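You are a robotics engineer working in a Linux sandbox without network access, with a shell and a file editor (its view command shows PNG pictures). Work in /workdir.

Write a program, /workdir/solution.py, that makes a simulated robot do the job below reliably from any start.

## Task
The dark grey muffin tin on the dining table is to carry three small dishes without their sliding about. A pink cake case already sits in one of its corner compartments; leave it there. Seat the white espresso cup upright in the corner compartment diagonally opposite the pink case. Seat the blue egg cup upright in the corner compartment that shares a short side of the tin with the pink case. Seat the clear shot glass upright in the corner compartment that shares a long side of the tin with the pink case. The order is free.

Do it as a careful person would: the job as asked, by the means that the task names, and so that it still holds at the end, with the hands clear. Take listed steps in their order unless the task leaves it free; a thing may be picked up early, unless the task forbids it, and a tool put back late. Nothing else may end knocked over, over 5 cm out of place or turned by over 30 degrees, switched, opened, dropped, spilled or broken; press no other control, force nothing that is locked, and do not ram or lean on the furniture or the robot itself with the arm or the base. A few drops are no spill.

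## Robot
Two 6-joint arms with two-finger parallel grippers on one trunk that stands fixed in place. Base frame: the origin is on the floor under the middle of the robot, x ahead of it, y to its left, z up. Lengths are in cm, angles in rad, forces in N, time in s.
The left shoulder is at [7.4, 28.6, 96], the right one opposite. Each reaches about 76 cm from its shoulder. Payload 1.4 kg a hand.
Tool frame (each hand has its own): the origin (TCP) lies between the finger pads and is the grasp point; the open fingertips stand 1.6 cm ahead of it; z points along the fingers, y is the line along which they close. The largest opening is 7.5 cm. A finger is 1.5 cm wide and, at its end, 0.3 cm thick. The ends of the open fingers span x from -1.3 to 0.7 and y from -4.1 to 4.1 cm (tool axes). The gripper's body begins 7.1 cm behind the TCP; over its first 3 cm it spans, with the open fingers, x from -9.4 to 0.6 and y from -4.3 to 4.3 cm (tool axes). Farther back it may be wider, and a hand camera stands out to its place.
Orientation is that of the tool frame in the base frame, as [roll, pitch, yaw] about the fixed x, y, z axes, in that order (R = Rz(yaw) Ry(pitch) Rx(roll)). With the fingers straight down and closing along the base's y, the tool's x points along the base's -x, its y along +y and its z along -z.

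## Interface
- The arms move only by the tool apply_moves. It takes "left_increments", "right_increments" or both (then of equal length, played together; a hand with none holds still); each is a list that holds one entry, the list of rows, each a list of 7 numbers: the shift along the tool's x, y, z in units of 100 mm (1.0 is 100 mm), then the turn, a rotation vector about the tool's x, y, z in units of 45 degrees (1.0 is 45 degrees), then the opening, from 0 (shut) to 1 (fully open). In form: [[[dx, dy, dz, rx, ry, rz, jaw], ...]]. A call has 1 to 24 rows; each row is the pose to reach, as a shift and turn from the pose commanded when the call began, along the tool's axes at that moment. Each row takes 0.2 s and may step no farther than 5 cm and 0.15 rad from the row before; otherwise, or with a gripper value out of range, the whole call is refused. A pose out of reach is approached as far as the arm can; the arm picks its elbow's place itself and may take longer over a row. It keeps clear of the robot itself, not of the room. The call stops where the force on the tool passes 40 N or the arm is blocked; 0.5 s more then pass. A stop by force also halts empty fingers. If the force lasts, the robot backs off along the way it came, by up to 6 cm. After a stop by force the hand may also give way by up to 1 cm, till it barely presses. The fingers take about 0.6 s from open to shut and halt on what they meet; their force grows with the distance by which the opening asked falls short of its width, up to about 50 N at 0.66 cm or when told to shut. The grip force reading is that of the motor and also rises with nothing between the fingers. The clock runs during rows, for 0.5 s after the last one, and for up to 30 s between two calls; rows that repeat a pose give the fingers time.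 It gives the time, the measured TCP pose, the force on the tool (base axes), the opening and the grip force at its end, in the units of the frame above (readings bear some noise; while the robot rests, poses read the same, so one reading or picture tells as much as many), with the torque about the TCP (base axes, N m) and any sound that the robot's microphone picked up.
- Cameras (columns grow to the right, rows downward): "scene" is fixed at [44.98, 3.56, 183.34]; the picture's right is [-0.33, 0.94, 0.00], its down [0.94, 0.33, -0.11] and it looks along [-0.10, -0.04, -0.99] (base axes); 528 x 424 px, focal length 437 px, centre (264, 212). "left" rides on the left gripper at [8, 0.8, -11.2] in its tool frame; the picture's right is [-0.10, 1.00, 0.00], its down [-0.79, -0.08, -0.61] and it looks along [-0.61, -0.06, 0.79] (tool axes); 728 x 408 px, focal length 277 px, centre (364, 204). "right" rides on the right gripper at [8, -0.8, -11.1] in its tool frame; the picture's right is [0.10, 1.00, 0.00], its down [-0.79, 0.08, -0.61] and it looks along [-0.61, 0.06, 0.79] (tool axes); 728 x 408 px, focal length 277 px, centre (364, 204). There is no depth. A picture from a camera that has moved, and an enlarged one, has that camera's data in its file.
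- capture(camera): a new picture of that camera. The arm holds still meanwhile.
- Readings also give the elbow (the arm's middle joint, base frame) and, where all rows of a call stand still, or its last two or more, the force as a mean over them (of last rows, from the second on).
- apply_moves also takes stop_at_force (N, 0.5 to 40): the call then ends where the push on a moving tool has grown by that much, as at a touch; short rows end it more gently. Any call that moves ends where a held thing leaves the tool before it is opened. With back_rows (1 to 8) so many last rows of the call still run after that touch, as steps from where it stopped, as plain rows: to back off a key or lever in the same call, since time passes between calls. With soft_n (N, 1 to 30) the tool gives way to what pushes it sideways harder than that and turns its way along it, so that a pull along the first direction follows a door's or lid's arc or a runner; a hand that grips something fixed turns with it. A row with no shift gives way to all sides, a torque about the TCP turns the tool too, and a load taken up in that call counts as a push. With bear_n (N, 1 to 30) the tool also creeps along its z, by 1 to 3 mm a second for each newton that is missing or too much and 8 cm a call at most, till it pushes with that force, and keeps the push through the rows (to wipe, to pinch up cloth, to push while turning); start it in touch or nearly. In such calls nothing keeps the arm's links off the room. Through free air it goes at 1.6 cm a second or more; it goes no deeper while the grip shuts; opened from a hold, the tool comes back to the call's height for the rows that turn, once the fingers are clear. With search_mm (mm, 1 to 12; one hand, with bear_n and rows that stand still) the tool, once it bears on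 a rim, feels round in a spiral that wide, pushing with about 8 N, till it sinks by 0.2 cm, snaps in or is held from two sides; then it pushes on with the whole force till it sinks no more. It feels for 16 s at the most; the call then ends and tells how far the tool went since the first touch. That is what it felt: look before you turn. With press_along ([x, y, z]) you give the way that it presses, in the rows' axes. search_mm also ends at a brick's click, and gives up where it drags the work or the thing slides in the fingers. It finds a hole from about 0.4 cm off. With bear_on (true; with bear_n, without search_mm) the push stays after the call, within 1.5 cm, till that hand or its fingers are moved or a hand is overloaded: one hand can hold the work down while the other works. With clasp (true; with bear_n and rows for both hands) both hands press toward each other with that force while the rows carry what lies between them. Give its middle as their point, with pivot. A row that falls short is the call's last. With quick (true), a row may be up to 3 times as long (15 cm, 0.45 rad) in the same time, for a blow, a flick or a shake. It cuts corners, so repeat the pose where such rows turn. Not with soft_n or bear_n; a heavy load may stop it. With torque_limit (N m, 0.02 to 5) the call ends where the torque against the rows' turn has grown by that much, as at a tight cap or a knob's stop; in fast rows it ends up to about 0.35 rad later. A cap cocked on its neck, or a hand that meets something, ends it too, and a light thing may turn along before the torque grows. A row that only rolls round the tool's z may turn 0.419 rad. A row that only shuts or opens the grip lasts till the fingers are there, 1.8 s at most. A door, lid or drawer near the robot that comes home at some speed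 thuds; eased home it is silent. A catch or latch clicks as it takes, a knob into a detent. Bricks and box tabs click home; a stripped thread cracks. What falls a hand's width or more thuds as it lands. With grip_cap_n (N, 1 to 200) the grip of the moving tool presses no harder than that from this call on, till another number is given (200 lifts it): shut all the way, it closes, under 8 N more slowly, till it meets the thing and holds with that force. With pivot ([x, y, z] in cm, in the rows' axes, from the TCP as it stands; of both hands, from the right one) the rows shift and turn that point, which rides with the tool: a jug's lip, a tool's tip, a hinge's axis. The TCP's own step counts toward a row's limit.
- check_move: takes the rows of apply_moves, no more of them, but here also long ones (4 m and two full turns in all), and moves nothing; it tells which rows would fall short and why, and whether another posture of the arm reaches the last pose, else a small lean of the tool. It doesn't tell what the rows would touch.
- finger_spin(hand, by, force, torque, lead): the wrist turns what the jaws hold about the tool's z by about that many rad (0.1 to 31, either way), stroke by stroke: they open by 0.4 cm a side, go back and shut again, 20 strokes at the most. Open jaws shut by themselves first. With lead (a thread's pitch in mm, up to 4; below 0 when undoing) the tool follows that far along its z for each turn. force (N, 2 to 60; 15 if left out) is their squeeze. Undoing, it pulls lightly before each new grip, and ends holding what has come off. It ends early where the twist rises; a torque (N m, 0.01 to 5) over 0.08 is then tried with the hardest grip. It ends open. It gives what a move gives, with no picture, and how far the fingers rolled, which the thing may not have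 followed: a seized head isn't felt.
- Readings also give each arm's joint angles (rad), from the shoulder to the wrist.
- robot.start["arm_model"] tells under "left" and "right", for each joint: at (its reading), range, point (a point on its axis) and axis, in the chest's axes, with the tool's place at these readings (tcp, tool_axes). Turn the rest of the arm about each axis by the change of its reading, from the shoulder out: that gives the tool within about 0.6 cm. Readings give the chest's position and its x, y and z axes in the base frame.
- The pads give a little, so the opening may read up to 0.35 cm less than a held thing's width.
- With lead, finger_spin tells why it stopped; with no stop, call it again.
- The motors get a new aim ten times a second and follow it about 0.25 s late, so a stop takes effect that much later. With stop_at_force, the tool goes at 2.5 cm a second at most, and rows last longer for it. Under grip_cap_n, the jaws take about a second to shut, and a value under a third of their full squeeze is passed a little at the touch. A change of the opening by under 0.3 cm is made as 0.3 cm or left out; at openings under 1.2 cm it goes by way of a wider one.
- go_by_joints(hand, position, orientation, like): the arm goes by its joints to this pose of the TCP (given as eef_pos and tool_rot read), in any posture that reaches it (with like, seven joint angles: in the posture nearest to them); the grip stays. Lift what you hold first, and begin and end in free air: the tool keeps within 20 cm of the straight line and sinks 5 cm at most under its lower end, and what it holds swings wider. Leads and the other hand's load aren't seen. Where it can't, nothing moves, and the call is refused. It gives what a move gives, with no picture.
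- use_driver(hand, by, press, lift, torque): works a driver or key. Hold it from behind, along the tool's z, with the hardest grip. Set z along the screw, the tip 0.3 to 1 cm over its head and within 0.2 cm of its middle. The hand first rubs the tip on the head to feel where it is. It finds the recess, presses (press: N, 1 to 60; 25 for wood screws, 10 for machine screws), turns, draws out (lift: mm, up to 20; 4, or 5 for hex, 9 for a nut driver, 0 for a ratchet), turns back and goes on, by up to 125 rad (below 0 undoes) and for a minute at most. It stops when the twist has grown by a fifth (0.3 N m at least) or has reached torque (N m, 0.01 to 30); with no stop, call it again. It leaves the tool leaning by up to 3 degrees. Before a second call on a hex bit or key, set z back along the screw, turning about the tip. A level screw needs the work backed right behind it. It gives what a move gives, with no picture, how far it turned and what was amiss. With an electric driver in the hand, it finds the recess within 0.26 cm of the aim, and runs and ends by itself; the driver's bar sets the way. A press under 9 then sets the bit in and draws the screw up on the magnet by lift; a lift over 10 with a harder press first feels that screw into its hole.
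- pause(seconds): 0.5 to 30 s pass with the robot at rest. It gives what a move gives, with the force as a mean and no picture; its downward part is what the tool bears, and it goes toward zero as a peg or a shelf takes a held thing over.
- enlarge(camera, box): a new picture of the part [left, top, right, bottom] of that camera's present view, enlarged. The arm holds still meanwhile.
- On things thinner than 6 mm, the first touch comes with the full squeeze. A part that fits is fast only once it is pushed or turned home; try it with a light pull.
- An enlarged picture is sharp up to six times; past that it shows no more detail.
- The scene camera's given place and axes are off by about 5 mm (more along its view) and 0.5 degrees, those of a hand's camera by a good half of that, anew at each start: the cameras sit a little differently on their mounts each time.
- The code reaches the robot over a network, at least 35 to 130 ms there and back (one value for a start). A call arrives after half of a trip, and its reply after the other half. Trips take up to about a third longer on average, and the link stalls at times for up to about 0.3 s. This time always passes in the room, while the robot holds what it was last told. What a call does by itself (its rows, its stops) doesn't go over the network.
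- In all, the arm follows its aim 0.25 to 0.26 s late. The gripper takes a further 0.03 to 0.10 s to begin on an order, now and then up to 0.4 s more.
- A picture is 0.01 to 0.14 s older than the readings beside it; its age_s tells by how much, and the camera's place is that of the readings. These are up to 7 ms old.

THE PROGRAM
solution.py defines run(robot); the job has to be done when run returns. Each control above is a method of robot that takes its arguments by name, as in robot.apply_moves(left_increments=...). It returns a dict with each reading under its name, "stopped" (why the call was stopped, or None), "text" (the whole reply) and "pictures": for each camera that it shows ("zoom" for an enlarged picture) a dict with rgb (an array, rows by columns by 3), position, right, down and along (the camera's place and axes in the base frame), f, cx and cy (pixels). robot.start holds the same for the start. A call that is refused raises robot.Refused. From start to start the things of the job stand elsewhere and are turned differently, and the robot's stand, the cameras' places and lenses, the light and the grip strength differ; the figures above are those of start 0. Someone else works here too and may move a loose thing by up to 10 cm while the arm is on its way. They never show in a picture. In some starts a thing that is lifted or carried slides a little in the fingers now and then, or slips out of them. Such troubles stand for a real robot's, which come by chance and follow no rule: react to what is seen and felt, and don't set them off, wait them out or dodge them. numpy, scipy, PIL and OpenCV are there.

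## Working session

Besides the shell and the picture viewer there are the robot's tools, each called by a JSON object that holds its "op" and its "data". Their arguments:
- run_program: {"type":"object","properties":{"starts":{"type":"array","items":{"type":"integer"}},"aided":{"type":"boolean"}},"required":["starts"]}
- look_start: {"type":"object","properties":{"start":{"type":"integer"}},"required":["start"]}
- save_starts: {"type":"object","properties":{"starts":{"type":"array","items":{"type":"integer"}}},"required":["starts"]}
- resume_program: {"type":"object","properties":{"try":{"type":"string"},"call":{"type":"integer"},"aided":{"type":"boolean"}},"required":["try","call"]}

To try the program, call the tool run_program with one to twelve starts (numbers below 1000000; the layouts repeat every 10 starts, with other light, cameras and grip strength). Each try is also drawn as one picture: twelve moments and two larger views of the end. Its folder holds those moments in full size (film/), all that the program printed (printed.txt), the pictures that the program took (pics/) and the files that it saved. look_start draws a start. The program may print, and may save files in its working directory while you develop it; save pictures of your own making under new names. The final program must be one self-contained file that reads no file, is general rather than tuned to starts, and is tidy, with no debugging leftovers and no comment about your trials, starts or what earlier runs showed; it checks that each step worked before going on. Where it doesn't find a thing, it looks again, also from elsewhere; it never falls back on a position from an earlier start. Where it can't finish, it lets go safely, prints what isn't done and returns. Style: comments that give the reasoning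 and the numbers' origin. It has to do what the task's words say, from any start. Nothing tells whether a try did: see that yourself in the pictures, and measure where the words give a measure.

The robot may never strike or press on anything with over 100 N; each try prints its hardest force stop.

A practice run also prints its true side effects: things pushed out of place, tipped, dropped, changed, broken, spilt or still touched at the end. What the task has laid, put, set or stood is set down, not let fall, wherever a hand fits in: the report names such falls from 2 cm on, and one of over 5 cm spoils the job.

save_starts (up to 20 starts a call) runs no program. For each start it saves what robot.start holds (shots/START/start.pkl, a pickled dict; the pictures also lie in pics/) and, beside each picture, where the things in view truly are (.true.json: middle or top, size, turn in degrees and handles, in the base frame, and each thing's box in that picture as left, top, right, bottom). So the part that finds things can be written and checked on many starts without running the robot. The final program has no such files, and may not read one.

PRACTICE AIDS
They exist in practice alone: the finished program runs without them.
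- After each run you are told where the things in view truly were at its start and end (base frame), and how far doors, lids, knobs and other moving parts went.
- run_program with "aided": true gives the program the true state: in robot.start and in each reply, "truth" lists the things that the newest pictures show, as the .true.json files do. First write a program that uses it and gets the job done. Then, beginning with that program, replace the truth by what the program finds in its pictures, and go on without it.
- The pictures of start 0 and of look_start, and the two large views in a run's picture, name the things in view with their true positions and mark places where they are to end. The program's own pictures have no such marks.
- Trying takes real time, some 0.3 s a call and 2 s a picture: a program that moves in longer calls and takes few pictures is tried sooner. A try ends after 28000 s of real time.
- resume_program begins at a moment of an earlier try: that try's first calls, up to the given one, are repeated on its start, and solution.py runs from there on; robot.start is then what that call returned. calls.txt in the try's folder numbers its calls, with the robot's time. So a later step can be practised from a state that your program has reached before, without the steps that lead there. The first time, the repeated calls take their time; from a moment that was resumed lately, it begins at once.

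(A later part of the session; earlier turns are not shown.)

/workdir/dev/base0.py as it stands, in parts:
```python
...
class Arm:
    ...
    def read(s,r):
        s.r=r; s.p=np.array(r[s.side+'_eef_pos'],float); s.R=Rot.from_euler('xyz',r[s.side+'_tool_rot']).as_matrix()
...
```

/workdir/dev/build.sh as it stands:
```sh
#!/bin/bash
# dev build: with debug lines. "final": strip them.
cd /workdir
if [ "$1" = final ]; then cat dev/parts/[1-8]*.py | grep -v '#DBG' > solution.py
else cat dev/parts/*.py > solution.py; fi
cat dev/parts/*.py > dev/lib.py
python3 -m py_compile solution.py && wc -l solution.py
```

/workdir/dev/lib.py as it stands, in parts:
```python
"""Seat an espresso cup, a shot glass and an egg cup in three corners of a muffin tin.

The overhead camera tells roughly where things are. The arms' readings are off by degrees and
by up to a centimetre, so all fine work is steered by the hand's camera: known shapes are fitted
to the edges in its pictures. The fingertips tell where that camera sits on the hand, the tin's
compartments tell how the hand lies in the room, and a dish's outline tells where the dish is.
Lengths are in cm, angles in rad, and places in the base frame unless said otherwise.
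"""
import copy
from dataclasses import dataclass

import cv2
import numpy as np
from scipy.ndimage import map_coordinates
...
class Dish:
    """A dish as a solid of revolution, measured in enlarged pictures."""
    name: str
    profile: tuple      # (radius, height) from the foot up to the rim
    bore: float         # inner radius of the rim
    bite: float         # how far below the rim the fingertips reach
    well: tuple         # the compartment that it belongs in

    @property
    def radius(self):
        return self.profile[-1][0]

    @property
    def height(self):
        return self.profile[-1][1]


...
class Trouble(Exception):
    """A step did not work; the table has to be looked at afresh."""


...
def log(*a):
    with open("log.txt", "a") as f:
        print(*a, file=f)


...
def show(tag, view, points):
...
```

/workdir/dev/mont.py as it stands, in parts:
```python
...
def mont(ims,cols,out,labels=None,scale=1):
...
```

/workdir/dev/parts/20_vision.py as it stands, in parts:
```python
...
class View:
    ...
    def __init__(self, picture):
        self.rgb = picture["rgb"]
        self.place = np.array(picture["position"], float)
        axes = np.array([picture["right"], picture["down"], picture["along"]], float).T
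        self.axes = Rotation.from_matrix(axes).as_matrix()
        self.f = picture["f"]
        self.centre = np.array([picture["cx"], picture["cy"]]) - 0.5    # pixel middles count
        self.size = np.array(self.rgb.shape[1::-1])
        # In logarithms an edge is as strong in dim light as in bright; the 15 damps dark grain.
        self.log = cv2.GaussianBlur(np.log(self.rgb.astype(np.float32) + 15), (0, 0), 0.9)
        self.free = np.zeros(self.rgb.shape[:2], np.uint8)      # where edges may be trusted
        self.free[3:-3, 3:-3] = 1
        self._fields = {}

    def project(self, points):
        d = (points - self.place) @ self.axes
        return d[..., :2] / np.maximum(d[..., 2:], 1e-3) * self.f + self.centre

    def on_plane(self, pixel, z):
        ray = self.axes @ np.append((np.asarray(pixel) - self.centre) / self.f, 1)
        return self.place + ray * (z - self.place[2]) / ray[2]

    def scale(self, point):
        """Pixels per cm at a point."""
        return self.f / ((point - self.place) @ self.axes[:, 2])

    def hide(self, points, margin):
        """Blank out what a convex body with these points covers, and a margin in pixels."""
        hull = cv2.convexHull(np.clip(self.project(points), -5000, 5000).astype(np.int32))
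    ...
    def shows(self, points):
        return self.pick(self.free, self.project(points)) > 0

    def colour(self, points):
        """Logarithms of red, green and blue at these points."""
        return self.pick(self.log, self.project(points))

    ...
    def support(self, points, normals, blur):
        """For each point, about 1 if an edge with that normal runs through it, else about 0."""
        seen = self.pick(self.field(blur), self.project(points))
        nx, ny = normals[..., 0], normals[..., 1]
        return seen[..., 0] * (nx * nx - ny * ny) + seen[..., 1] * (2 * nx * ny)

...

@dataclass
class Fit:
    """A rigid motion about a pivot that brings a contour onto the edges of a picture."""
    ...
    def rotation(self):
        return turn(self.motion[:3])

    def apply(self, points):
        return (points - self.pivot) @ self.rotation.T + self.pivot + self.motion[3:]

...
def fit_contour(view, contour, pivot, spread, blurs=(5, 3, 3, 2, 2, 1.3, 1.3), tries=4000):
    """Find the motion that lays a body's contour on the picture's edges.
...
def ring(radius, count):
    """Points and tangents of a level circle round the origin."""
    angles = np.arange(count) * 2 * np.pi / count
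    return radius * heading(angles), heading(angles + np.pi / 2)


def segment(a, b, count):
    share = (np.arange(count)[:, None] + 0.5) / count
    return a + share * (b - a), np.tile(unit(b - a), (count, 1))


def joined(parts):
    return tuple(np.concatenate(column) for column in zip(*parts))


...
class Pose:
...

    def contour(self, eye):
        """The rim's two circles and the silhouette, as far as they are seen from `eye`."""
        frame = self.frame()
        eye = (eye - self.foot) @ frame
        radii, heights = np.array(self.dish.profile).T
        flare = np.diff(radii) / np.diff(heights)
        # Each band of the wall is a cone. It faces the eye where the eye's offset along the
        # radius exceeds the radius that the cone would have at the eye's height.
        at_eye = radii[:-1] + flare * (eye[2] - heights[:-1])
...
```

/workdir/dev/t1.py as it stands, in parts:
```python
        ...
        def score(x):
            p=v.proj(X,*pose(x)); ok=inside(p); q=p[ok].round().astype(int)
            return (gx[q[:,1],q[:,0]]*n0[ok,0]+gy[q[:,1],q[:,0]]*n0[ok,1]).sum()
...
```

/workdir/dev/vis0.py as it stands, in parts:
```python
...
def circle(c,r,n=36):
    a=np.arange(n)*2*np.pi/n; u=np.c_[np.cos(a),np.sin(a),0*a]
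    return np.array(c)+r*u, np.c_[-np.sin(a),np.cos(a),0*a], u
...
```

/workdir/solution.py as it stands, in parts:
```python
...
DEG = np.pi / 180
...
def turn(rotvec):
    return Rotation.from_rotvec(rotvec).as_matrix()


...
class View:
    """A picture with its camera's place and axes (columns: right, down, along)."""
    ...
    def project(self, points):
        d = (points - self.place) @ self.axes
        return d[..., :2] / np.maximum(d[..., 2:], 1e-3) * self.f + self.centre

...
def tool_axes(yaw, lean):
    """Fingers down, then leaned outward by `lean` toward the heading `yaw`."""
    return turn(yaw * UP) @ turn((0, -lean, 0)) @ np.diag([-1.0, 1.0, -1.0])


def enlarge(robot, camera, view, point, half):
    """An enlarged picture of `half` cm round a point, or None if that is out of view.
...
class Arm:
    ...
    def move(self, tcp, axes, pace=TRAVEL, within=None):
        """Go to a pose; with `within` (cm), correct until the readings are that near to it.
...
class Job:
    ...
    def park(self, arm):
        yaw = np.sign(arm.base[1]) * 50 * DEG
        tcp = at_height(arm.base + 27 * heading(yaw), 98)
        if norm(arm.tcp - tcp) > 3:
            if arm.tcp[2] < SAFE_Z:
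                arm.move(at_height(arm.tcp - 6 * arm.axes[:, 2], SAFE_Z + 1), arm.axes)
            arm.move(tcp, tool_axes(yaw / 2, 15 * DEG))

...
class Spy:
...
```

```bash
cd /workdir; cat > dev/ev.py <<'E'
#!/usr/bin/env python3
# events of a batch: grips, slips, moves by others, troubles
import sys,re,glob,os
for d in sorted(glob.glob(f'/workdir/runs/{int(sys.argv[1]):03d}_start*')):
    L=open(d+'/log.txt').read().split('\n'); print('==',os.path.basename(d))
    last={}; o=[]
    for l in L:
        m=re.match(r'\s+TRUTH (.*) \[(.*)\] tilt (\d+) c(\d+)',l)
        if m:
            n,p,t,c=m.group(1),[float(x) for x in m.group(2).split(',')],int(m.group(3)),m.group(4)
            if n in last:
                q,u=last[n]; dist=((p[0]-q[0])**2+(p[1]-q[1])**2)**.5
                if abs(t-u)>3 or (dist>1 and abs(p[2]-q[2])<0.15 and p[2]<79): o.append(f'[{n} {q}/{u}->{p}/{t} c{c}]')
            last[n]=(p,t)
        elif re.search('STOPPED|TROUBLE|TEXT',l): o.append('<'+l.strip().replace('; the commanded pose is now the measured one','')+'>')
        elif l.startswith('   gap'): o.append(l.strip())
    print(' '.join(o))
E
chmod +x dev/ev.py; dev/ev.py 9
```

```text
== 009_start1
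gap 6.16 [shot glass [38.1, -30.1, 78.8]/0->[32.6, -37.6, 78.8]/0 c39] <TROUBLE dish not seen> gap 4.26 gap 4.48
== 009_start10
gap 5.87 gap 4.49 <STOPPED stopped in row 5 (right hand): the held thing left the tool c49 7.5 0.64> <TROUBLE the arm was stopped> gap 4.4 gap 4.49 [egg cup [57.5, 6.7, 79.1]/4->[57.4, 6.8, 78.9]/0 c111]
== 009_start11
gap 6.13 gap 4.42 gap 4.48
== 009_start12
gap 6.07 gap 4.23 gap 4.49
== 009_start13
gap 6.12 [shot glass [36.9, -27.9, 78.8]/0->[41.7, -35.5, 78.8]/0 c41] <TROUBLE dish not seen> gap 4.4 gap 4.47
== 009_start14
[espresso cup [46.0, -28.2, 78.8]/0->[42.1, -36.6, 78.8]/0 c11] <TROUBLE dish not seen> gap 6.08 gap 4.43 gap 4.43
== 009_start15
gap 5.84 gap 4.41 gap 4.48
== 009_start16
gap 6.03 gap 4.26 [shot glass [39.9, -17.1, 79.3]/5->[40.3, -16.9, 79.2]/0 c63] gap 4.47
== 009_start17
gap 6.08 gap 4.5 gap 4.48 [egg cup [54.0, 29.3, 82.9]/2->[55.9, 17.6, 78.2]/86 c85] <STOPPED stopped in row 10 (left hand): the held thing left the tool c85 3.04 7.5> <TROUBLE the arm was stopped>
== 009_start18
gap 6.12 gap 4.45 gap 4.49
== 009_start19
gap 6.12 gap 4.38 gap 4.46 [egg cup [56.8, 8.7, 82.7]/2->[57.0, 7.3, 79.8]/6 c89] [egg cup [57.2, 7.1, 79.1]/5->[57.1, 7.1, 78.9]/0 c96]
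== 009_start2
gap 6.08 gap 4.28 [shot glass [38.2, -30.3, 78.8]/0->[38.2, -30.4, 82.2]/5 c53] [shot glass [40.0, -17.1, 79.3]/5->[40.2, -17.0, 79.2]/0 c65] gap 4.5 [egg cup [53.7, 25.0, 82.5]/2->[60.1, 23.9, 78.2]/86 c87] <STOPPED stopped in row 7 (left hand): the held thing left the tool c87 3.06 7.5> <TROUBLE the arm was stopped>
```

```bash
cd /workdir; cat dev/mont.py; python3 - <<'E'
import sys,glob,cv2; sys.path.insert(0,'dev')
from mont import mont
ims=[]
for s in (10,11,2,13,14,15,16,17,18,19):
    f=sorted(glob.glob(f'runs/009_start{s}/pics/*_scene.png'))[-1]
    ims.append(cv2.imread(f)[...,::-1])
mont(ims,4,'v/a.png',scale=0.75)
ims=[]
for s in (10,11,13,14,15,16,18,19):
    f=sorted(glob.glob(f'runs/009_start{s}/pics/*_zoom.png'))[-1]
    ims.append(cv2.imread(f)[...,::-1])
print(ims[0].shape)
mont(ims,4,'v/b.png',scale=0.7)
E
```

```text
import sys,pickle,numpy as np
from PIL import Image, ImageDraw
def mont(ims,cols,out,labels=None,scale=1):
    w=max(i.shape[1] for i in ims); h=max(i.shape[0] for i in ims)
    W=Image.new('RGB',(w*cols,h*((len(ims)+cols-1)//cols)))
    for k,i in enumerate(ims):
        im=Image.fromarray(np.ascontiguousarray(i))
        if labels: ImageDraw.Draw(im).text((3,3),str(labels[k]),fill=(255,255,0))
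        W.paste(im,(w*(k%cols),h*(k//cols)))
    if scale!=1: W=W.resize((int(W.width*scale),int(W.height*scale)),Image.LANCZOS)
    W.save(out)
(424, 528, 3)
```

View /workdir/v/a.png

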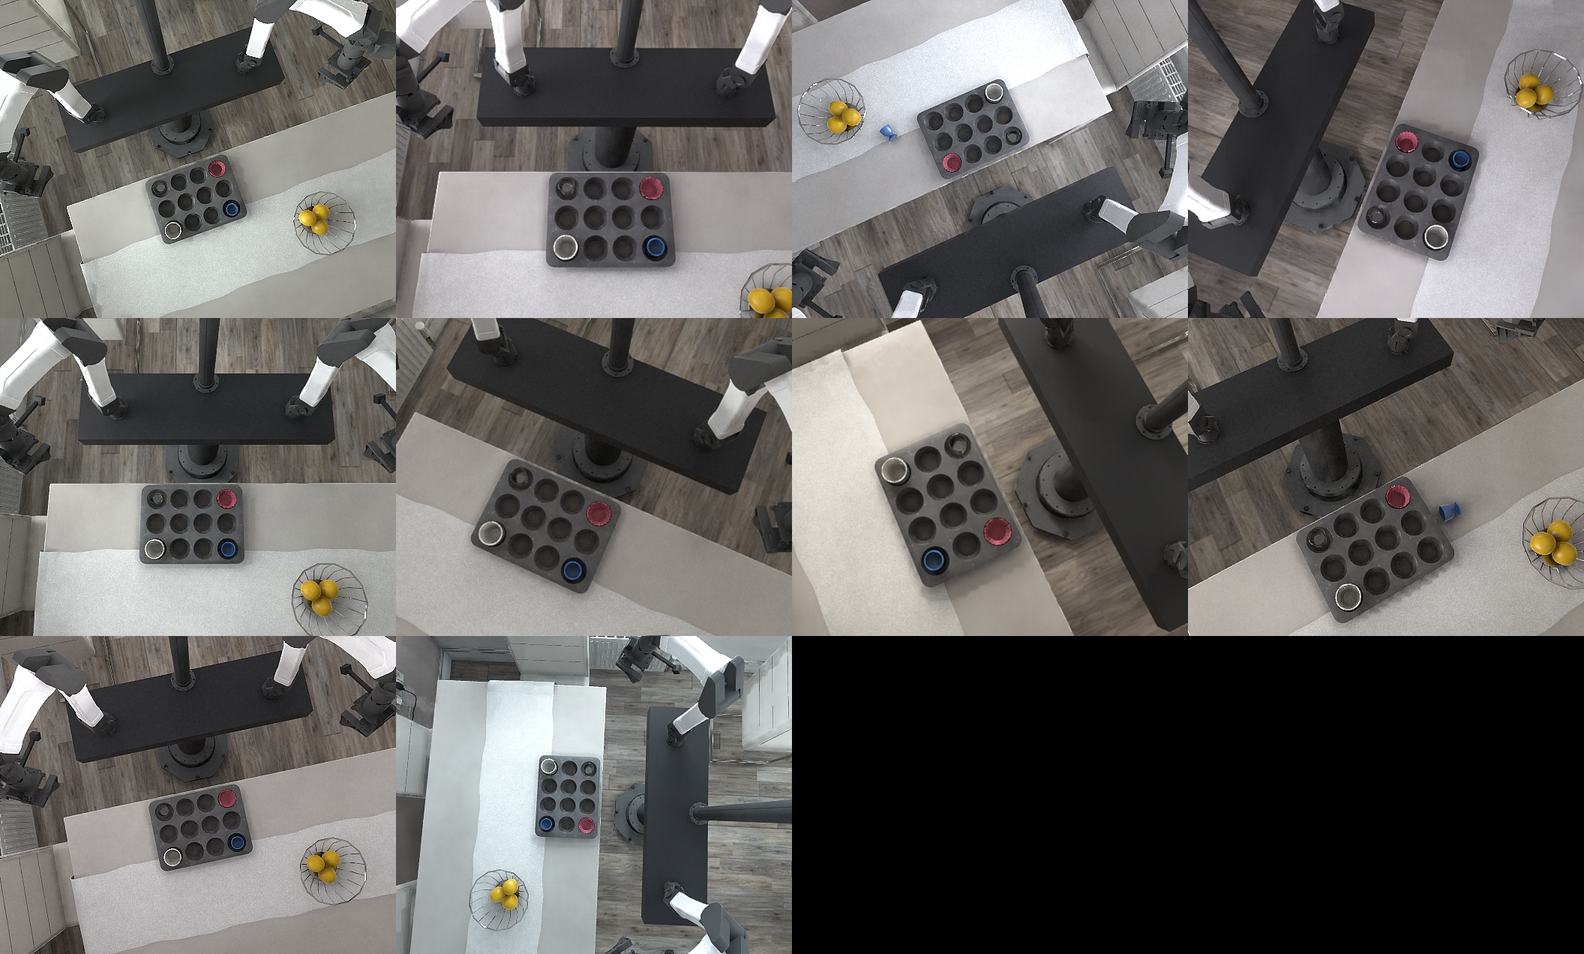

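View /workdir/v/b.png

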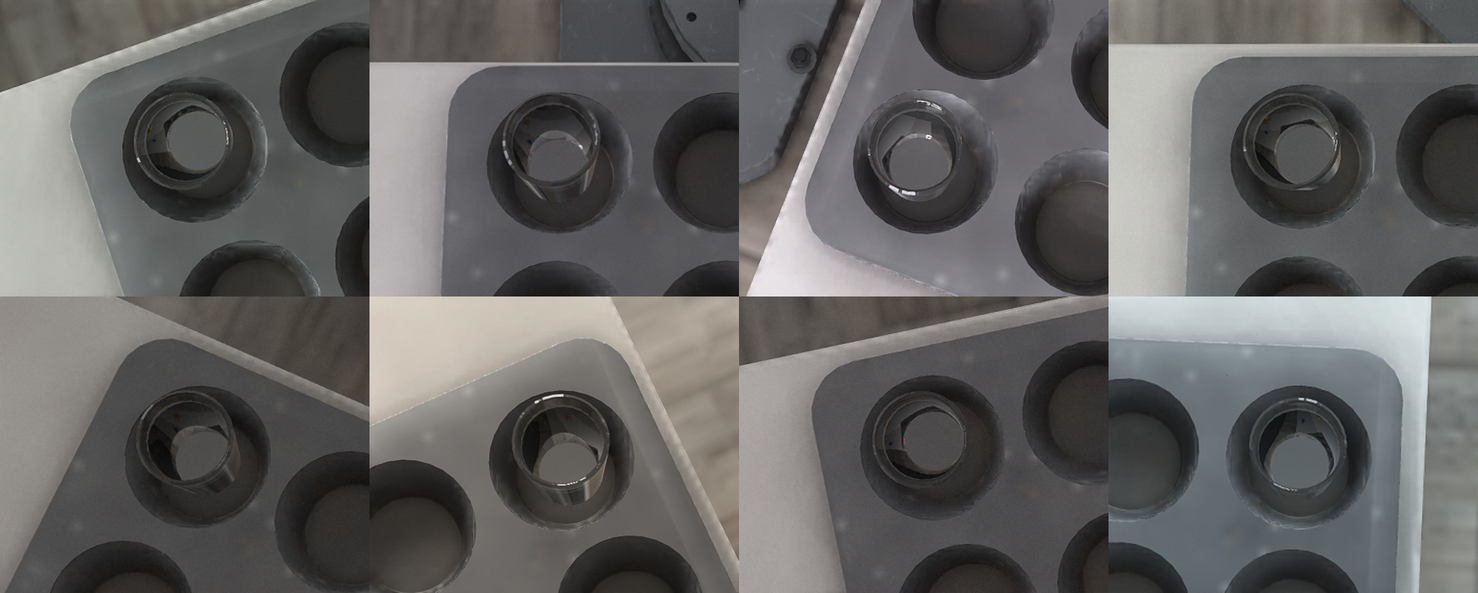

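```bash
cd /workdir; python3 - <<'E'
import json,glob,scipy,numpy,cv2
print(scipy.__version__,numpy.__version__,cv2.__version__)
seen={}
miss=[]
for s in range(40):
    for f in glob.glob(f'shots/{s}/pics/*.true.json'):
        T=json.load(open(f))['things']
        for t in T: seen.setdefault(t['name'],t)
        if 'scene' in f:
            n={t['name'] for t in T}
            miss+=[(s,d) for d in ('espresso cup','egg cup','shot glass','cake case') if d not in n]
for k,t in seen.items(): print(k,{a:b for a,b in t.items() if a in('centre','size','foot_top_z')})
print(miss)
import sys; sys.path.insert(0,'dev')
from mont import mont
from lib import *
ims=[]
for s,run in ((14,9),(10,9),(17,9),(18,9)):
    f=sorted(glob.glob(f'runs/009_start{s}/pics/*_scene.png'))[-1]
    j=json.load(open(f[:-4]+'.json')); 
    if s==14: print(j)
E
```

```text
1.16.1 2.3.5 4.12.0
espresso cup {'centre': [48.4, -28.3, 78.8], 'size': [6.2, 5.9, 5.5], 'foot_top_z': [76.0, 81.5]}
muffin tin {'size': [3.1, 3.1]}
egg cup {'centre': [51.1, 31.4, 78.4], 'size': [4.6, 4.6, 4.8], 'foot_top_z': [76.0, 80.8]}
shot glass {'centre': [36.9, -27.0, 78.8], 'size': [4.6, 4.4, 5.5], 'foot_top_z': [76.0, 81.5]}
cake case {'centre': [40.7, 7.0, 78.1], 'size': [6.4, 6.4, 3.0], 'foot_top_z': [76.6, 79.6]}
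table runner {'centre': [68.0, 22.8, 75.0]}
lemon {'centre': [65.5, 33.5, 79.8], 'size': [6.2, 6.2, 6.6], 'foot_top_z': [76.0, 83.5]}
[]
{'position': [48.46, -2.95, 182.71], 'right': [-0.0037, 1.0, 0.0], 'down': [0.9812, 0.0036, -0.1929], 'along': [-0.1929, -0.0007, -0.9812], 'f': 405.0, 'cx': 264.0, 'cy': 212.0, 'age_s': 0.065}
```

```bash
cd /workdir; cp -r dev/parts dev/parts_v1; cat dev/parts/*.py > solution.py; cat >> solution.py <<'E'

def run(robot):
    robot = Spy(robot)
    job = Job(robot)
    for a in job.arms: job.park(a)
    arm = job.arms[1]
    for k, roll in enumerate((0, 90)):
        axes = tool_axes(0.3, 88 * DEG) @ turn((0, 0, roll * DEG))
        arm.move(np.array([62., -8, 108]), axes, within=0.5)
        view = View(robot.capture(camera="scene")["pictures"]["scene"])
        zoom = enlarge(robot, "scene", view, arm.tcp - 12 * arm.axes[:, 2], 17)
        im = cv2.resize(np.clip((zoom.rgb / 255.) ** 0.6 * 255, 0, 255).astype(np.uint8), None, fx=1.6, fy=1.6)
        for u in range(-12, 13, 4):
            for z in range(-24, 1, 4):
                p = zoom.project(arm.tcp + arm.axes @ ((u, 0, z) if roll else (0, u, z))) * 1.6
                cv2.circle(im, (int(p[0]), int(p[1])), 2, (255, 0, 0) if u == 0 else (0, 255, 0), -1)
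                if z in (0, -24) or u == 12: cv2.putText(im, f"{u},{z}", (int(p[0]) + 3, int(p[1])), 0, 0.4, (255, 255, 0), 1)
        cv2.imwrite(f"hand{k}.png", im[..., ::-1])
E
```

```text
(no output)
```

{"op": "run_program", "data": {"starts": [14]}}

```text
start 14: the program ran to its end; ended at 15 s after 7 calls; force stops 0; side effects: none; picture: runs/010_start14/film.png
truly, at the start (base frame, cm): espresso cup middle [46.0, -28.2, 78.8], turned 49.0 degrees; muffin tin top [52.3, -17.0, 76.5], turned -90.0 degrees; egg cup middle [48.7, 32.4, 78.4], turned 135.0 degrees; muffin tin top [52.3, 7.0, 76.5], turned -90.0 degrees; shot glass middle [32.9, -30.1, 78.8], turned -16.0 degrees; muffin tin top [35.7, -17.0, 76.4], turned -90.0 degrees; cake case middle [35.7, 7.0, 78.1], turned -90.0 degrees; muffin tin middle [44.0, -5.0, 77.7], turned -90.0 degrees
truly, at the end (base frame, cm): espresso cup middle [46.0, -28.2, 78.8], turned 49.0 degrees; egg cup middle [48.7, 32.4, 78.4], turned 135.0 degrees; muffin tin top [52.3, 7.0, 76.5], turned -90.0 degrees; shot glass middle [32.9, -30.1, 78.8], turned -16.0 degrees; muffin tin top [35.7, -17.0, 76.4], turned -90.0 degrees; muffin tin middle [44.0, -5.0, 77.7], turned -90.0 degrees; cake case middle [35.7, 7.0, 78.1], turned -90.0 degrees; table runner middle [68.0, 22.8, 75.0], its own corners [[52.6, 120.8, 76.1], [52.8, -58.2, 58.0], [82.4, -58.3, 56.3], [82.5, 119.7, 76.1]], 96% lying open
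```

```bash
cd /workdir; dev/build.sh; python3 - <<'E'
import sys,cv2; sys.path.insert(0,'dev')
from mont import mont
mont([cv2.imread(f'runs/010_start14/hand{k}.png')[...,::-1] for k in (0,1)],2,'v/a.png',scale=0.95)
E
```

```text
892 solution.py
```

View /workdir/v/a.png

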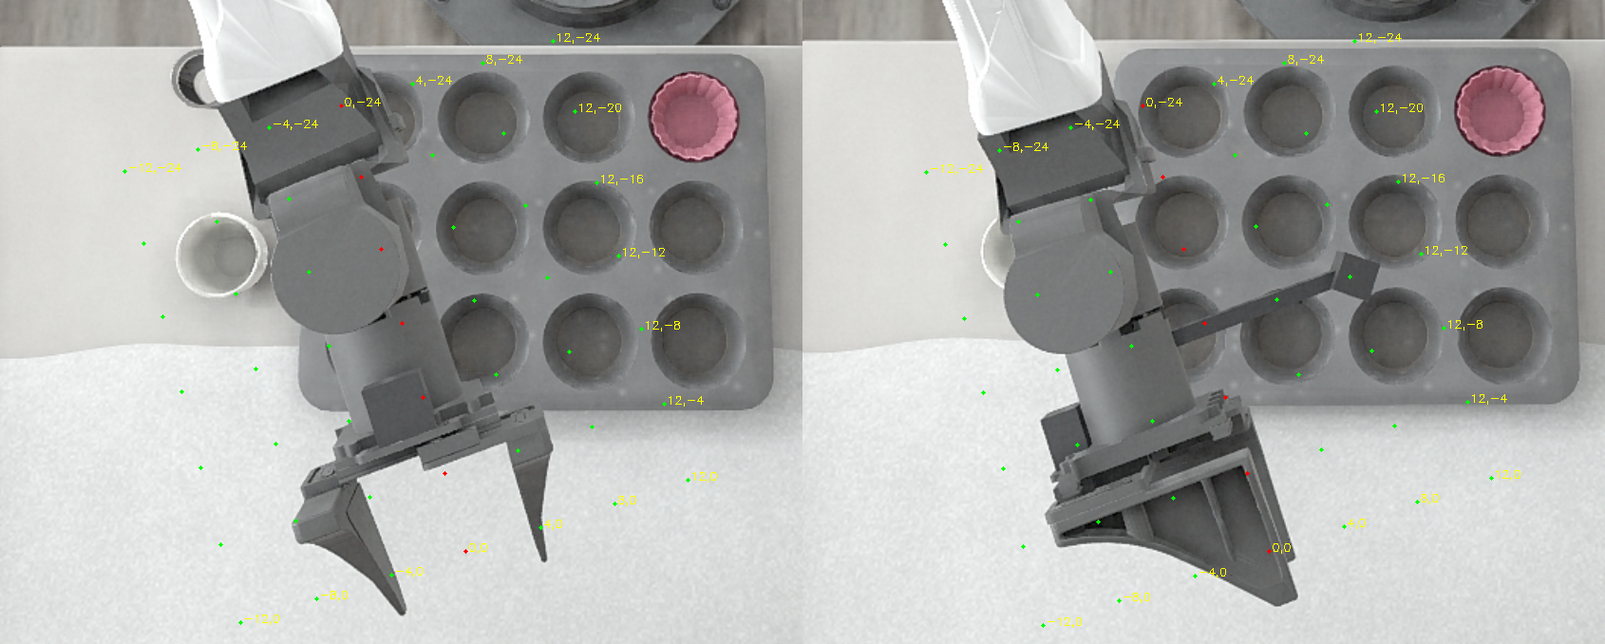

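```bash
cd /workdir; cat > dev/parts/10_head.py <<'E'
"""Seat an espresso cup, a shot glass and an egg cup in three corners of a muffin tin.

The overhead camera tells roughly where things are. The arms' readings are off by degrees and
by up to a centimetre, so all fine work is steered by the hand's camera: known shapes are fitted
to the edges in its pictures. The fingertips tell where that camera sits on the hand, the tin's
compartments tell how the hand lies in the room, and a dish's outline tells where the dish is.

The job goes in rounds: survey the table, then move one dish one step nearer to its seat. So a
dish that has been moved or has slipped is simply found anew, and one that has fallen over is
stood up on the table first.

Lengths are in cm, angles in rad, and places in the base frame unless said otherwise.
"""
import copy
from dataclasses import dataclass

import cv2
import numpy as np
from scipy.ndimage import map_coordinates
from scipy.spatial.transform import Rotation, Slerp

UP = np.array([0.0, 0.0, 1.0])
DEG = np.pi / 180

# The furniture and the tin. The compartments ("wells") are measured in hand camera pictures.
TABLE_Z = 76.0
TIN_TOP_Z = TABLE_Z + 3.35
TIN_FLOOR_Z = TABLE_Z + 0.45
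TIN_HALF = np.array([17.5, 13.25])      # half of the long and of the short side
WELL_PITCH = np.array([8.0, 8.3])       # along the long and the short side
WELL_RADIUS, WELL_FLOOR_RADIUS = 3.49, 2.5
WELLS = [(i, j) for i in (-1.5, -0.5, 0.5, 1.5) for j in (-1, 0, 1)]    # in pitches


@dataclass(frozen=True)
class Dish:
    """A dish as a solid of revolution, measured in enlarged pictures."""
    name: str
    profile: tuple      # (radius, height) from the foot up to the rim
    bore: float         # inner radius of the rim
    well: tuple         # the compartment that it belongs in
    perch: float = 0.0  # how far above that compartment's floor its taper holds the dish

    @property
    def radius(self):
        return self.profile[-1][0]

    @property
    def height(self):
        return self.profile[-1][1]


# The tin's axes are chosen to point at the pink case, so it is always in well (1.5, 1). The
# other corner of its short side is then (1.5, -1), and that of its long side (-1.5, 1).
CASE = Dish("cake case", ((2.4, 0), (3.2, 3.0)), 3.1, (1.5, 1), 0.15)
CUP = Dish("espresso cup", ((1.8, 0), (2.8, 1.5), (3.08, 5.5)), 2.78, (-1.5, -1), 0.65)
GLASS = Dish("shot glass", ((1.7, 0), (2.28, 5.5)), 2.05, (-1.5, 1))
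EGG_CUP = Dish("egg cup", ((1.98, 0), (1.88, 0.4), (0.75, 1.2), (0.9, 1.45), (2.0, 2.6),
                           (2.27, 4.8)), 2.01, (1.5, -1))
LYING_TILT = 85 * DEG       # all three taper by 4 to 6 degrees

# Outline of one fully open finger as its camera sees it (tool frame): along the outer side to
# the tip and back along the inner side. Mean of fits to pictures with many camera mounts.
FINGER_OUTLINE = np.array([(0.75, 5.19, -3.3), (0.70, 4.41, -1.31), (0.52, 4.03, 1.67),
                           (0.53, 3.75, 1.52), (-0.52, 3.75, 1.53), (-1.97, 3.75, -0.11)])
FINGERTIP = np.array([0.0, 0.0, 1.55])      # between the ends of the pads (tool frame)
FULL_GAP = 7.5


class Trouble(Exception):
    """A step did not work; the table has to be looked at afresh."""


def turn(rotvec):
    return Rotation.from_rotvec(rotvec).as_matrix()


def rotvec_of(matrix):
    return Rotation.from_matrix(matrix).as_rotvec()


def inverted(matrix):
    return np.swapaxes(matrix, -1, -2)


def rotated(matrix, v):
    return (matrix @ v[..., None])[..., 0]


def norm(v):
    return np.linalg.norm(v, axis=-1)


def unit(v):
    return v / (norm(v)[..., None] + 1e-12)


def heading(angle):
    return np.stack([np.cos(angle), np.sin(angle), np.zeros_like(angle)], -1)


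def angle_between(a, b):
    return np.arccos(np.clip((a * b).sum(-1), -1, 1))


def turn_onto(a, b):
    """The smallest rotation that takes one direction to another."""
    return turn(unit(np.cross(a, b)) * angle_between(a, b))


def at_height(xy, z):
    return np.concatenate([xy[..., :2], np.full(xy.shape[:-1] + (1,), float(z))], -1)


def grid(xs, ys):
    return np.stack(np.meshgrid(xs, ys, indexing="ij"), -1)


def corner_distance(a, b):
    """Signed distance from a body, given the signed distances from two faces at right angles."""
    return np.hypot(np.maximum(a, 0), np.maximum(b, 0)) + np.minimum(np.maximum(a, b), 0)


def spaced(points, order, apart, count):
    """Up to `count` indices from `order`, skipping points within `apart` of an earlier one."""
    chosen = []
    while len(order) and len(chosen) < count:
        chosen.append(order[0])
        order = order[norm(points[order] - points[order[0]]) > apart]
    return chosen


E
python3 - <<'E'
p='/workdir/dev/parts/20_vision.py'
s=open(p).read()
s=s.replace('''    def on_plane(self, pixel, z):
        ray = self.axes @ np.append((np.asarray(pixel) - self.centre) / self.f, 1)
        return self.place + ray * (z - self.place[2]) / ray[2]

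''','')
s=s.replace('''        self._fields = {}

    def pick(''','''        self._fields = {}

    def hide_line(self, points, width):
        """Blank out a closed line, `width` cm wide."""
        pixels = np.rint(np.clip(self.project(points), -5000, 5000)).astype(np.int32)
        thickness = np.clip(width * self.scale(points.mean(0)), 2, 20)
        cv2.polylines(self.free, [pixels], True, 0, int(thickness))
        self._fields = {}

    def copy(self):
        """The same picture, to blank out other parts of it."""
        other = copy.copy(self)
        other.free = self.free.copy()
        return other

    def pick(''')
a=s.index('@dataclass\nclass Tin:'); b=s.index('    def contour(self, eye):')
s=s[:a]+'''@dataclass(eq=False)
class Tin:
    centre: np.ndarray          # of its top
    axes: np.ndarray            # rows: along the long and the short side, toward the pink case

    def well(self, index):
        return self.centre + (WELL_PITCH * index) @ self.axes

    def seat(self, dish):
        return Pose.standing(dish, self.well(dish.well), TIN_FLOOR_Z + dish.perch)

    def corners(self):
        return self.centre + (TIN_HALF * [(1, 1), (1, -1), (-1, -1), (-1, 1)]) @ self.axes

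    def rims(self, wells):
        points, tangents = ring(WELL_RADIUS, 28)
        return joined((points + self.well(index), tangents) for index in wells)

    def outline(self):
        """The four sides, less the rounded corners."""
        corners = self.corners()
        return joined(segment(a + 2.6 * unit(b - a), b - 2.6 * unit(b - a), 20)
                      for a, b in zip(corners, np.roll(corners, 1, 0)))

    def distance(self, points):
        """How far points are outside the tin, seen from above; below 0 inside."""
        beyond = np.abs((points - self.centre) @ self.axes.T) - TIN_HALF
        return corner_distance(beyond[..., 0], beyond[..., 1])

    def off_well(self, points):
        """How far points are from the middle of the nearest well, seen from above."""
        steps = (points - self.centre) @ self.axes.T / WELL_PITCH + CASE.well
        return norm((steps - np.clip(np.rint(steps), 0, (3, 2))) * WELL_PITCH)

    def clearance(self, points):
        """Distance from the tin, taken as a block with twelve holes."""
        z = points[..., 2]
        radius = np.interp(z, (TIN_FLOOR_Z, TIN_TOP_Z), (WELL_FLOOR_RADIUS, WELL_RADIUS), left=0)
        aside = np.maximum(self.distance(points), radius - self.off_well(points))
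        return corner_distance(aside, z - TIN_TOP_Z)

    def hides(self, points, eye):
        """Whether the tin's top lies between the eye and these points."""
        share = (TIN_TOP_Z - points[:, 2:]) / (eye[2] - points[:, 2:])
        crossing = points + share * (eye - points)
        return ((points[:, 2] < TIN_TOP_Z) & (eye[2] > TIN_TOP_Z) & (self.distance(crossing) < 0)
                & (self.off_well(crossing) > WELL_RADIUS))


@dataclass(eq=False)
class Pose:
    """Where a dish is: the middle of its rim, and its axis from the foot to the rim."""
    dish: Dish
    rim: np.ndarray
    axis: np.ndarray

    @classmethod
    def around(cls, dish, middle, axis):
        return cls(dish, middle + dish.height / 2 * axis, axis)

    @classmethod
    def standing(cls, dish, place, floor=TABLE_Z):
        return cls(dish, at_height(place, floor + dish.height), UP)

    @property
    def foot(self):
        return self.rim - self.dish.height * self.axis

    @property
    def middle(self):
        return self.rim - self.dish.height / 2 * self.axis

    @property
    def tilt(self):
        return angle_between(self.axis, UP)

    @property
    def bottom(self):
        """Height of the lowest point."""
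        return min(self.foot[2] + h * self.axis[2] - r * np.sin(self.tilt)
                   for r, h in self.dish.profile)

    def frame(self):
        across = unit(np.cross(self.axis, (0, 1, 0) if abs(self.axis[2]) > 0.99 else UP))
        return np.stack([across, np.cross(self.axis, across), self.axis], 1)

    def moved(self, fit):
        return Pose(self.dish, fit.apply(self.rim), fit.rotation @ self.axis)

    def shifted(self, shift):
        return Pose(self.dish, self.rim + shift, self.axis)

    def on_table(self):
        return self.shifted((TABLE_Z - self.bottom) * UP)

    def in_hand(self, tcp, axes):
        """This pose in the tool frame."""
        return Pose(self.dish, (self.rim - tcp) @ axes, self.axis @ axes)

    def in_room(self, tcp, axes):
        """This pose, which is given in the tool frame, in the base frame."""
        return Pose(self.dish, axes @ self.rim + tcp, axes @ self.axis)

    def hull(self):
        points = [ring(r, 16)[0] + h * UP for r, h in self.dish.profile]
        return np.concatenate(points) @ self.frame().T + self.foot

    def clearance(self, points):
        """Distance from the dish, taken as a solid cylinder."""
        height = (points - self.middle) @ self.axis
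        aside = norm(points - self.middle - height[..., None] * self.axis)
        return corner_distance(aside - self.dish.radius, np.abs(height) - self.dish.height / 2)

'''+s[b:]
open(p,'w').write(s)
E
cat > dev/parts/30_scene.py <<'E'
# ---------------------------------------------------------------------------- finding things

GRID_STEP = 0.3     # about a pixel of the overhead camera
# All of the table that the arms can reach.
GRID = grid(np.arange(20, 85, GRID_STEP), np.arange(-62, 62, GRID_STEP))
PLACES = GRID.reshape(-1, 2)

# The ways that a dish can rest on the table, and evenly spread ways for it to lie in or on the
# tin (a golden-angle spiral; neighbours are about 14 degrees apart).
LYING_AXES = np.sin(LYING_TILT) * heading(np.arange(0, 360, 10) * DEG) + np.cos(LYING_TILT) * UP
TABLE_AXES = np.vstack([UP, -UP, LYING_AXES])
ANY_AXES = np.array([np.sqrt(1 - z * z) * heading(2.39996 * k) + z * UP
                     for k, z in enumerate(np.linspace(1, -1, 200))])

# Scores of a dish's outline in an enlarged picture. The china scores 0.7 to 0.95 and the glass,
# whose edges are faint, 0.55 to 0.8. Other things score up to 0.45.
SURE, LIKELY = 0.6, 0.48


def enlarge(robot, camera, view, point, half):
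    """An enlarged picture of `half` cm round a point, or None if that is out of view.

    It takes over the corrected camera pose of `view`, a picture from the same place."""
    middle, reach = view.project(point), half * view.scale(point)
    low, high = np.maximum(middle - reach, 0), np.minimum(middle + reach, view.size - 1)
    if reach < 0 or (high - low).min() < max(20, reach):
        return None
    reply = robot.enlarge(camera=camera, box=[float(x) for x in (*low, *high)])
    zoom = View(reply["pictures"]["zoom"])
    zoom.place, zoom.axes = view.place, view.axes
    return zoom


def circle_map(view, radius, z):
    """For each grid place, how well a level circle there lies on edges of the picture."""
    centres = at_height(GRID, z)
    points, tangents = ring(radius, 24)
    normals = view.normals(points + centres.mean((0, 1)), tangents)
    return np.mean([view.support(centres + p, n, 1.3) for p, n in zip(points, normals)], 0)


def pink_share(view, tin):
    """Share of the case's well that is pink: red beats green there by over 55 % (0.45 in
    logarithms), and on nothing else in the room by over 35 %."""
    inside = np.concatenate([ring(r, 16)[0] for r in (1.0, 1.8, 2.6)])
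    seen = view.colour(inside + tin.well(CASE.well))
    return np.mean(seen[:, 0] - seen[:, 1] > 0.45)


def find_tin(view):
    """The tin in an overhead picture, from its lattice of twelve circles and the pink case.
    None if it is not seen.

    The tin's size in the picture also tells how high the camera truly is; view is set right.
    """
    circles = circle_map(view, WELL_RADIUS, TIN_TOP_Z).astype(np.float32)
    sides = heading(np.arange(0, 180, 3)[:, None] * DEG + (0, np.pi / 2))
    lattices = np.array([
        sum(cv2.warpAffine(circles, np.array([[1, 0, -dy], [0, 1, -dx]]), circles.shape[::-1])
            for dx, dy, _ in (WELL_PITCH * WELLS) @ axes / GRID_STEP).ravel()
        for axes in sides])
    found = []
    # A lattice also fits one pitch aside, so the three best are tried with the tin's outline.
    for index in spaced(PLACES, np.argsort(-lattices.max(0)), 4.0, 3):
        tin = Tin(at_height(PLACES[index], TIN_TOP_Z), sides[lattices[:, index].argmax()])
        contour = joined([tin.rims(WELLS), tin.outline()])
        found.append((tin, fit_contour(view, lambda _eye: contour, tin.centre,
                                       (1e-4, 1e-4, 0.02, 0.4, 0.4, 1.5), (2, 1.3), 600)))
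    tin, fit = max(found, key=lambda entry: entry[1].score)
    if fit.score < 0.4:
        return None
    view.place = view.place - fit.motion[5] * UP
    centre, axes = at_height(fit.apply(tin.centre), TIN_TOP_Z), tin.axes @ fit.rotation.T
    tin = max((Tin(centre, at_height(axes, 0) * [[a], [b]]) for a in (1, -1) for b in (1, -1)),
              key=lambda flip: pink_share(view, flip))
    return tin if pink_share(view, tin) > 0.4 else None


def has_its_colour(view, pose):
    """Whether the picture shows the dish's colour inside its outline.

    In logarithms, blue less red is over 0.5 on the egg cup and within 0.25 of nothing on white
    or clear things, whatever the camera's cast. On fruit and on the case it is far below."""
    inside = pose.middle + 0.7 * (pose.hull() - pose.middle)
    seen = view.colour(inside[view.shows(inside)])
    if len(seen) < 6:
        return False
    blueness = seen[:, 2] - seen[:, 0]
    if pose.dish is EGG_CUP:
        return np.mean(blueness > 0.35) > 0.4
    return -0.3 < np.median(blueness) < 0.35


def fit_dish(view, tin, pose, tilt, shift, tries=3000):
    """The dish's pose near an expected one, and its score. `tilt` and `shift` tell how far off
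    that expectation may be."""
    if view is None:
        return pose, 0.0

    def contour(eye):
        points, tangents = pose.contour(eye)
        shown = ~tin.hides(points, view.place)
        return points[shown], tangents[shown]

    widest = float(np.clip(np.rint(0.2 * view.scale(pose.rim)), 3, 8))      # 2 mm, in pixels
    blurs = sorted((widest, widest, 0.6 * widest, 3, 2, 2, 1.3), reverse=True)
    spread = np.append(np.full(3, tilt), np.broadcast_to(shift, 3))
    fit = fit_contour(view, contour, pose.rim, spread, blurs, tries)
    found = pose.moved(fit)
    credible = fit.count > 45 and has_its_colour(view, found)
    log(f"   fit {pose.dish.name} {fit.score:.2f}{'' if credible else ' NO'} n{fit.count} at {np.round(found.middle, 2)} moved {np.round(fit.motion[3:], 1)} tilt {found.tilt / DEG:.0f} hd {np.arctan2(found.axis[1], found.axis[0]) / DEG:.0f}") #DBG
    show(pose.dish.name + " %.2f" % fit.score, view, found.contour(view.place)[0]) #DBG
    return found, fit.score if credible else 0.0


def standing_guesses(view, tin, dish):
    """Places on the table where an overhead picture shows a ring like the dish's rim."""
    z = TABLE_Z + dish.height
    scores = (circle_map(view, dish.radius, z) + circle_map(view, dish.bore, z)).ravel()
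    scores[tin.distance(at_height(PLACES, 0)) < 1] = -np.inf
    poses = [Pose.standing(dish, PLACES[k]) for k in spaced(PLACES, np.argsort(-scores), 2.0, 6)]
    return [pose for pose in poses if has_its_colour(view, pose)]


def any_guesses(view, tin, dish, centre, reach, apart):
    """Poses in which the dish might stand or lie within `reach` of a place, the best first.

    Each way of resting is tried at each place of a fine grid. The answers differ from each
    other by `apart` cm at the rim or the foot."""
    steps = np.arange(-reach, reach + 0.01, 0.35)
    places = at_height(grid(steps, steps).reshape(-1, 2) + centre[:2], TIN_TOP_Z)
    blur = float(max(1.3, np.rint(0.17 * view.scale(places.mean(0)))))
    beside = tin.distance(places)
    found = []
    for axes, where in ((TABLE_AXES, places[beside > 1.5]), (ANY_AXES, places[beside < 3.0])):
        if not len(where):
            continue
        poses = [Pose.around(dish, where.mean(0), axis) for axis in axes]
        if axes is TABLE_AXES:
            poses = [pose.on_table() for pose in poses]
        shifts = where - where.mean(0)
        scores = []
        for pose in poses:
            points, tangents = (part[::2] for part in pose.contour(view.place))
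            normals = view.normals(points, tangents)
            # Twenty more in the divisor keep short outlines from winning by chance.
            scores.append(view.support(points + shifts[:, None], normals, blur).sum(1)
                          / (len(points) + 20))
        scores = np.array(scores)
        pairs = [*enumerate(scores.argmax(1)), *zip(scores.argmax(0), range(len(where)))]
        found += [(scores[k, n], poses[k].shifted(shifts[n])) for k, n in pairs]
    ends = np.array([np.append(pose.rim, pose.foot) for _, pose in found])
    best = spaced(ends, np.argsort([-score for score, _ in found]), apart, 12)
    return [found[k][1] for k in best if has_its_colour(view, found[k][1])]


def identify(view, tin, guess, reach=1.5):
    """The best fitting pose of a dish near a guess, however it lies, and its score."""
    if view is None:
        return guess, 0.0
    guesses = any_guesses(view, tin, guess.dish, guess.middle, reach, 1.5)[:6]
    return max((fit_dish(view, tin, pose, 6 * DEG, 0.5, 1500) for pose in guesses),
               key=lambda entry: entry[1], default=(guess, 0.0))


E
```

```text
(no output)
```

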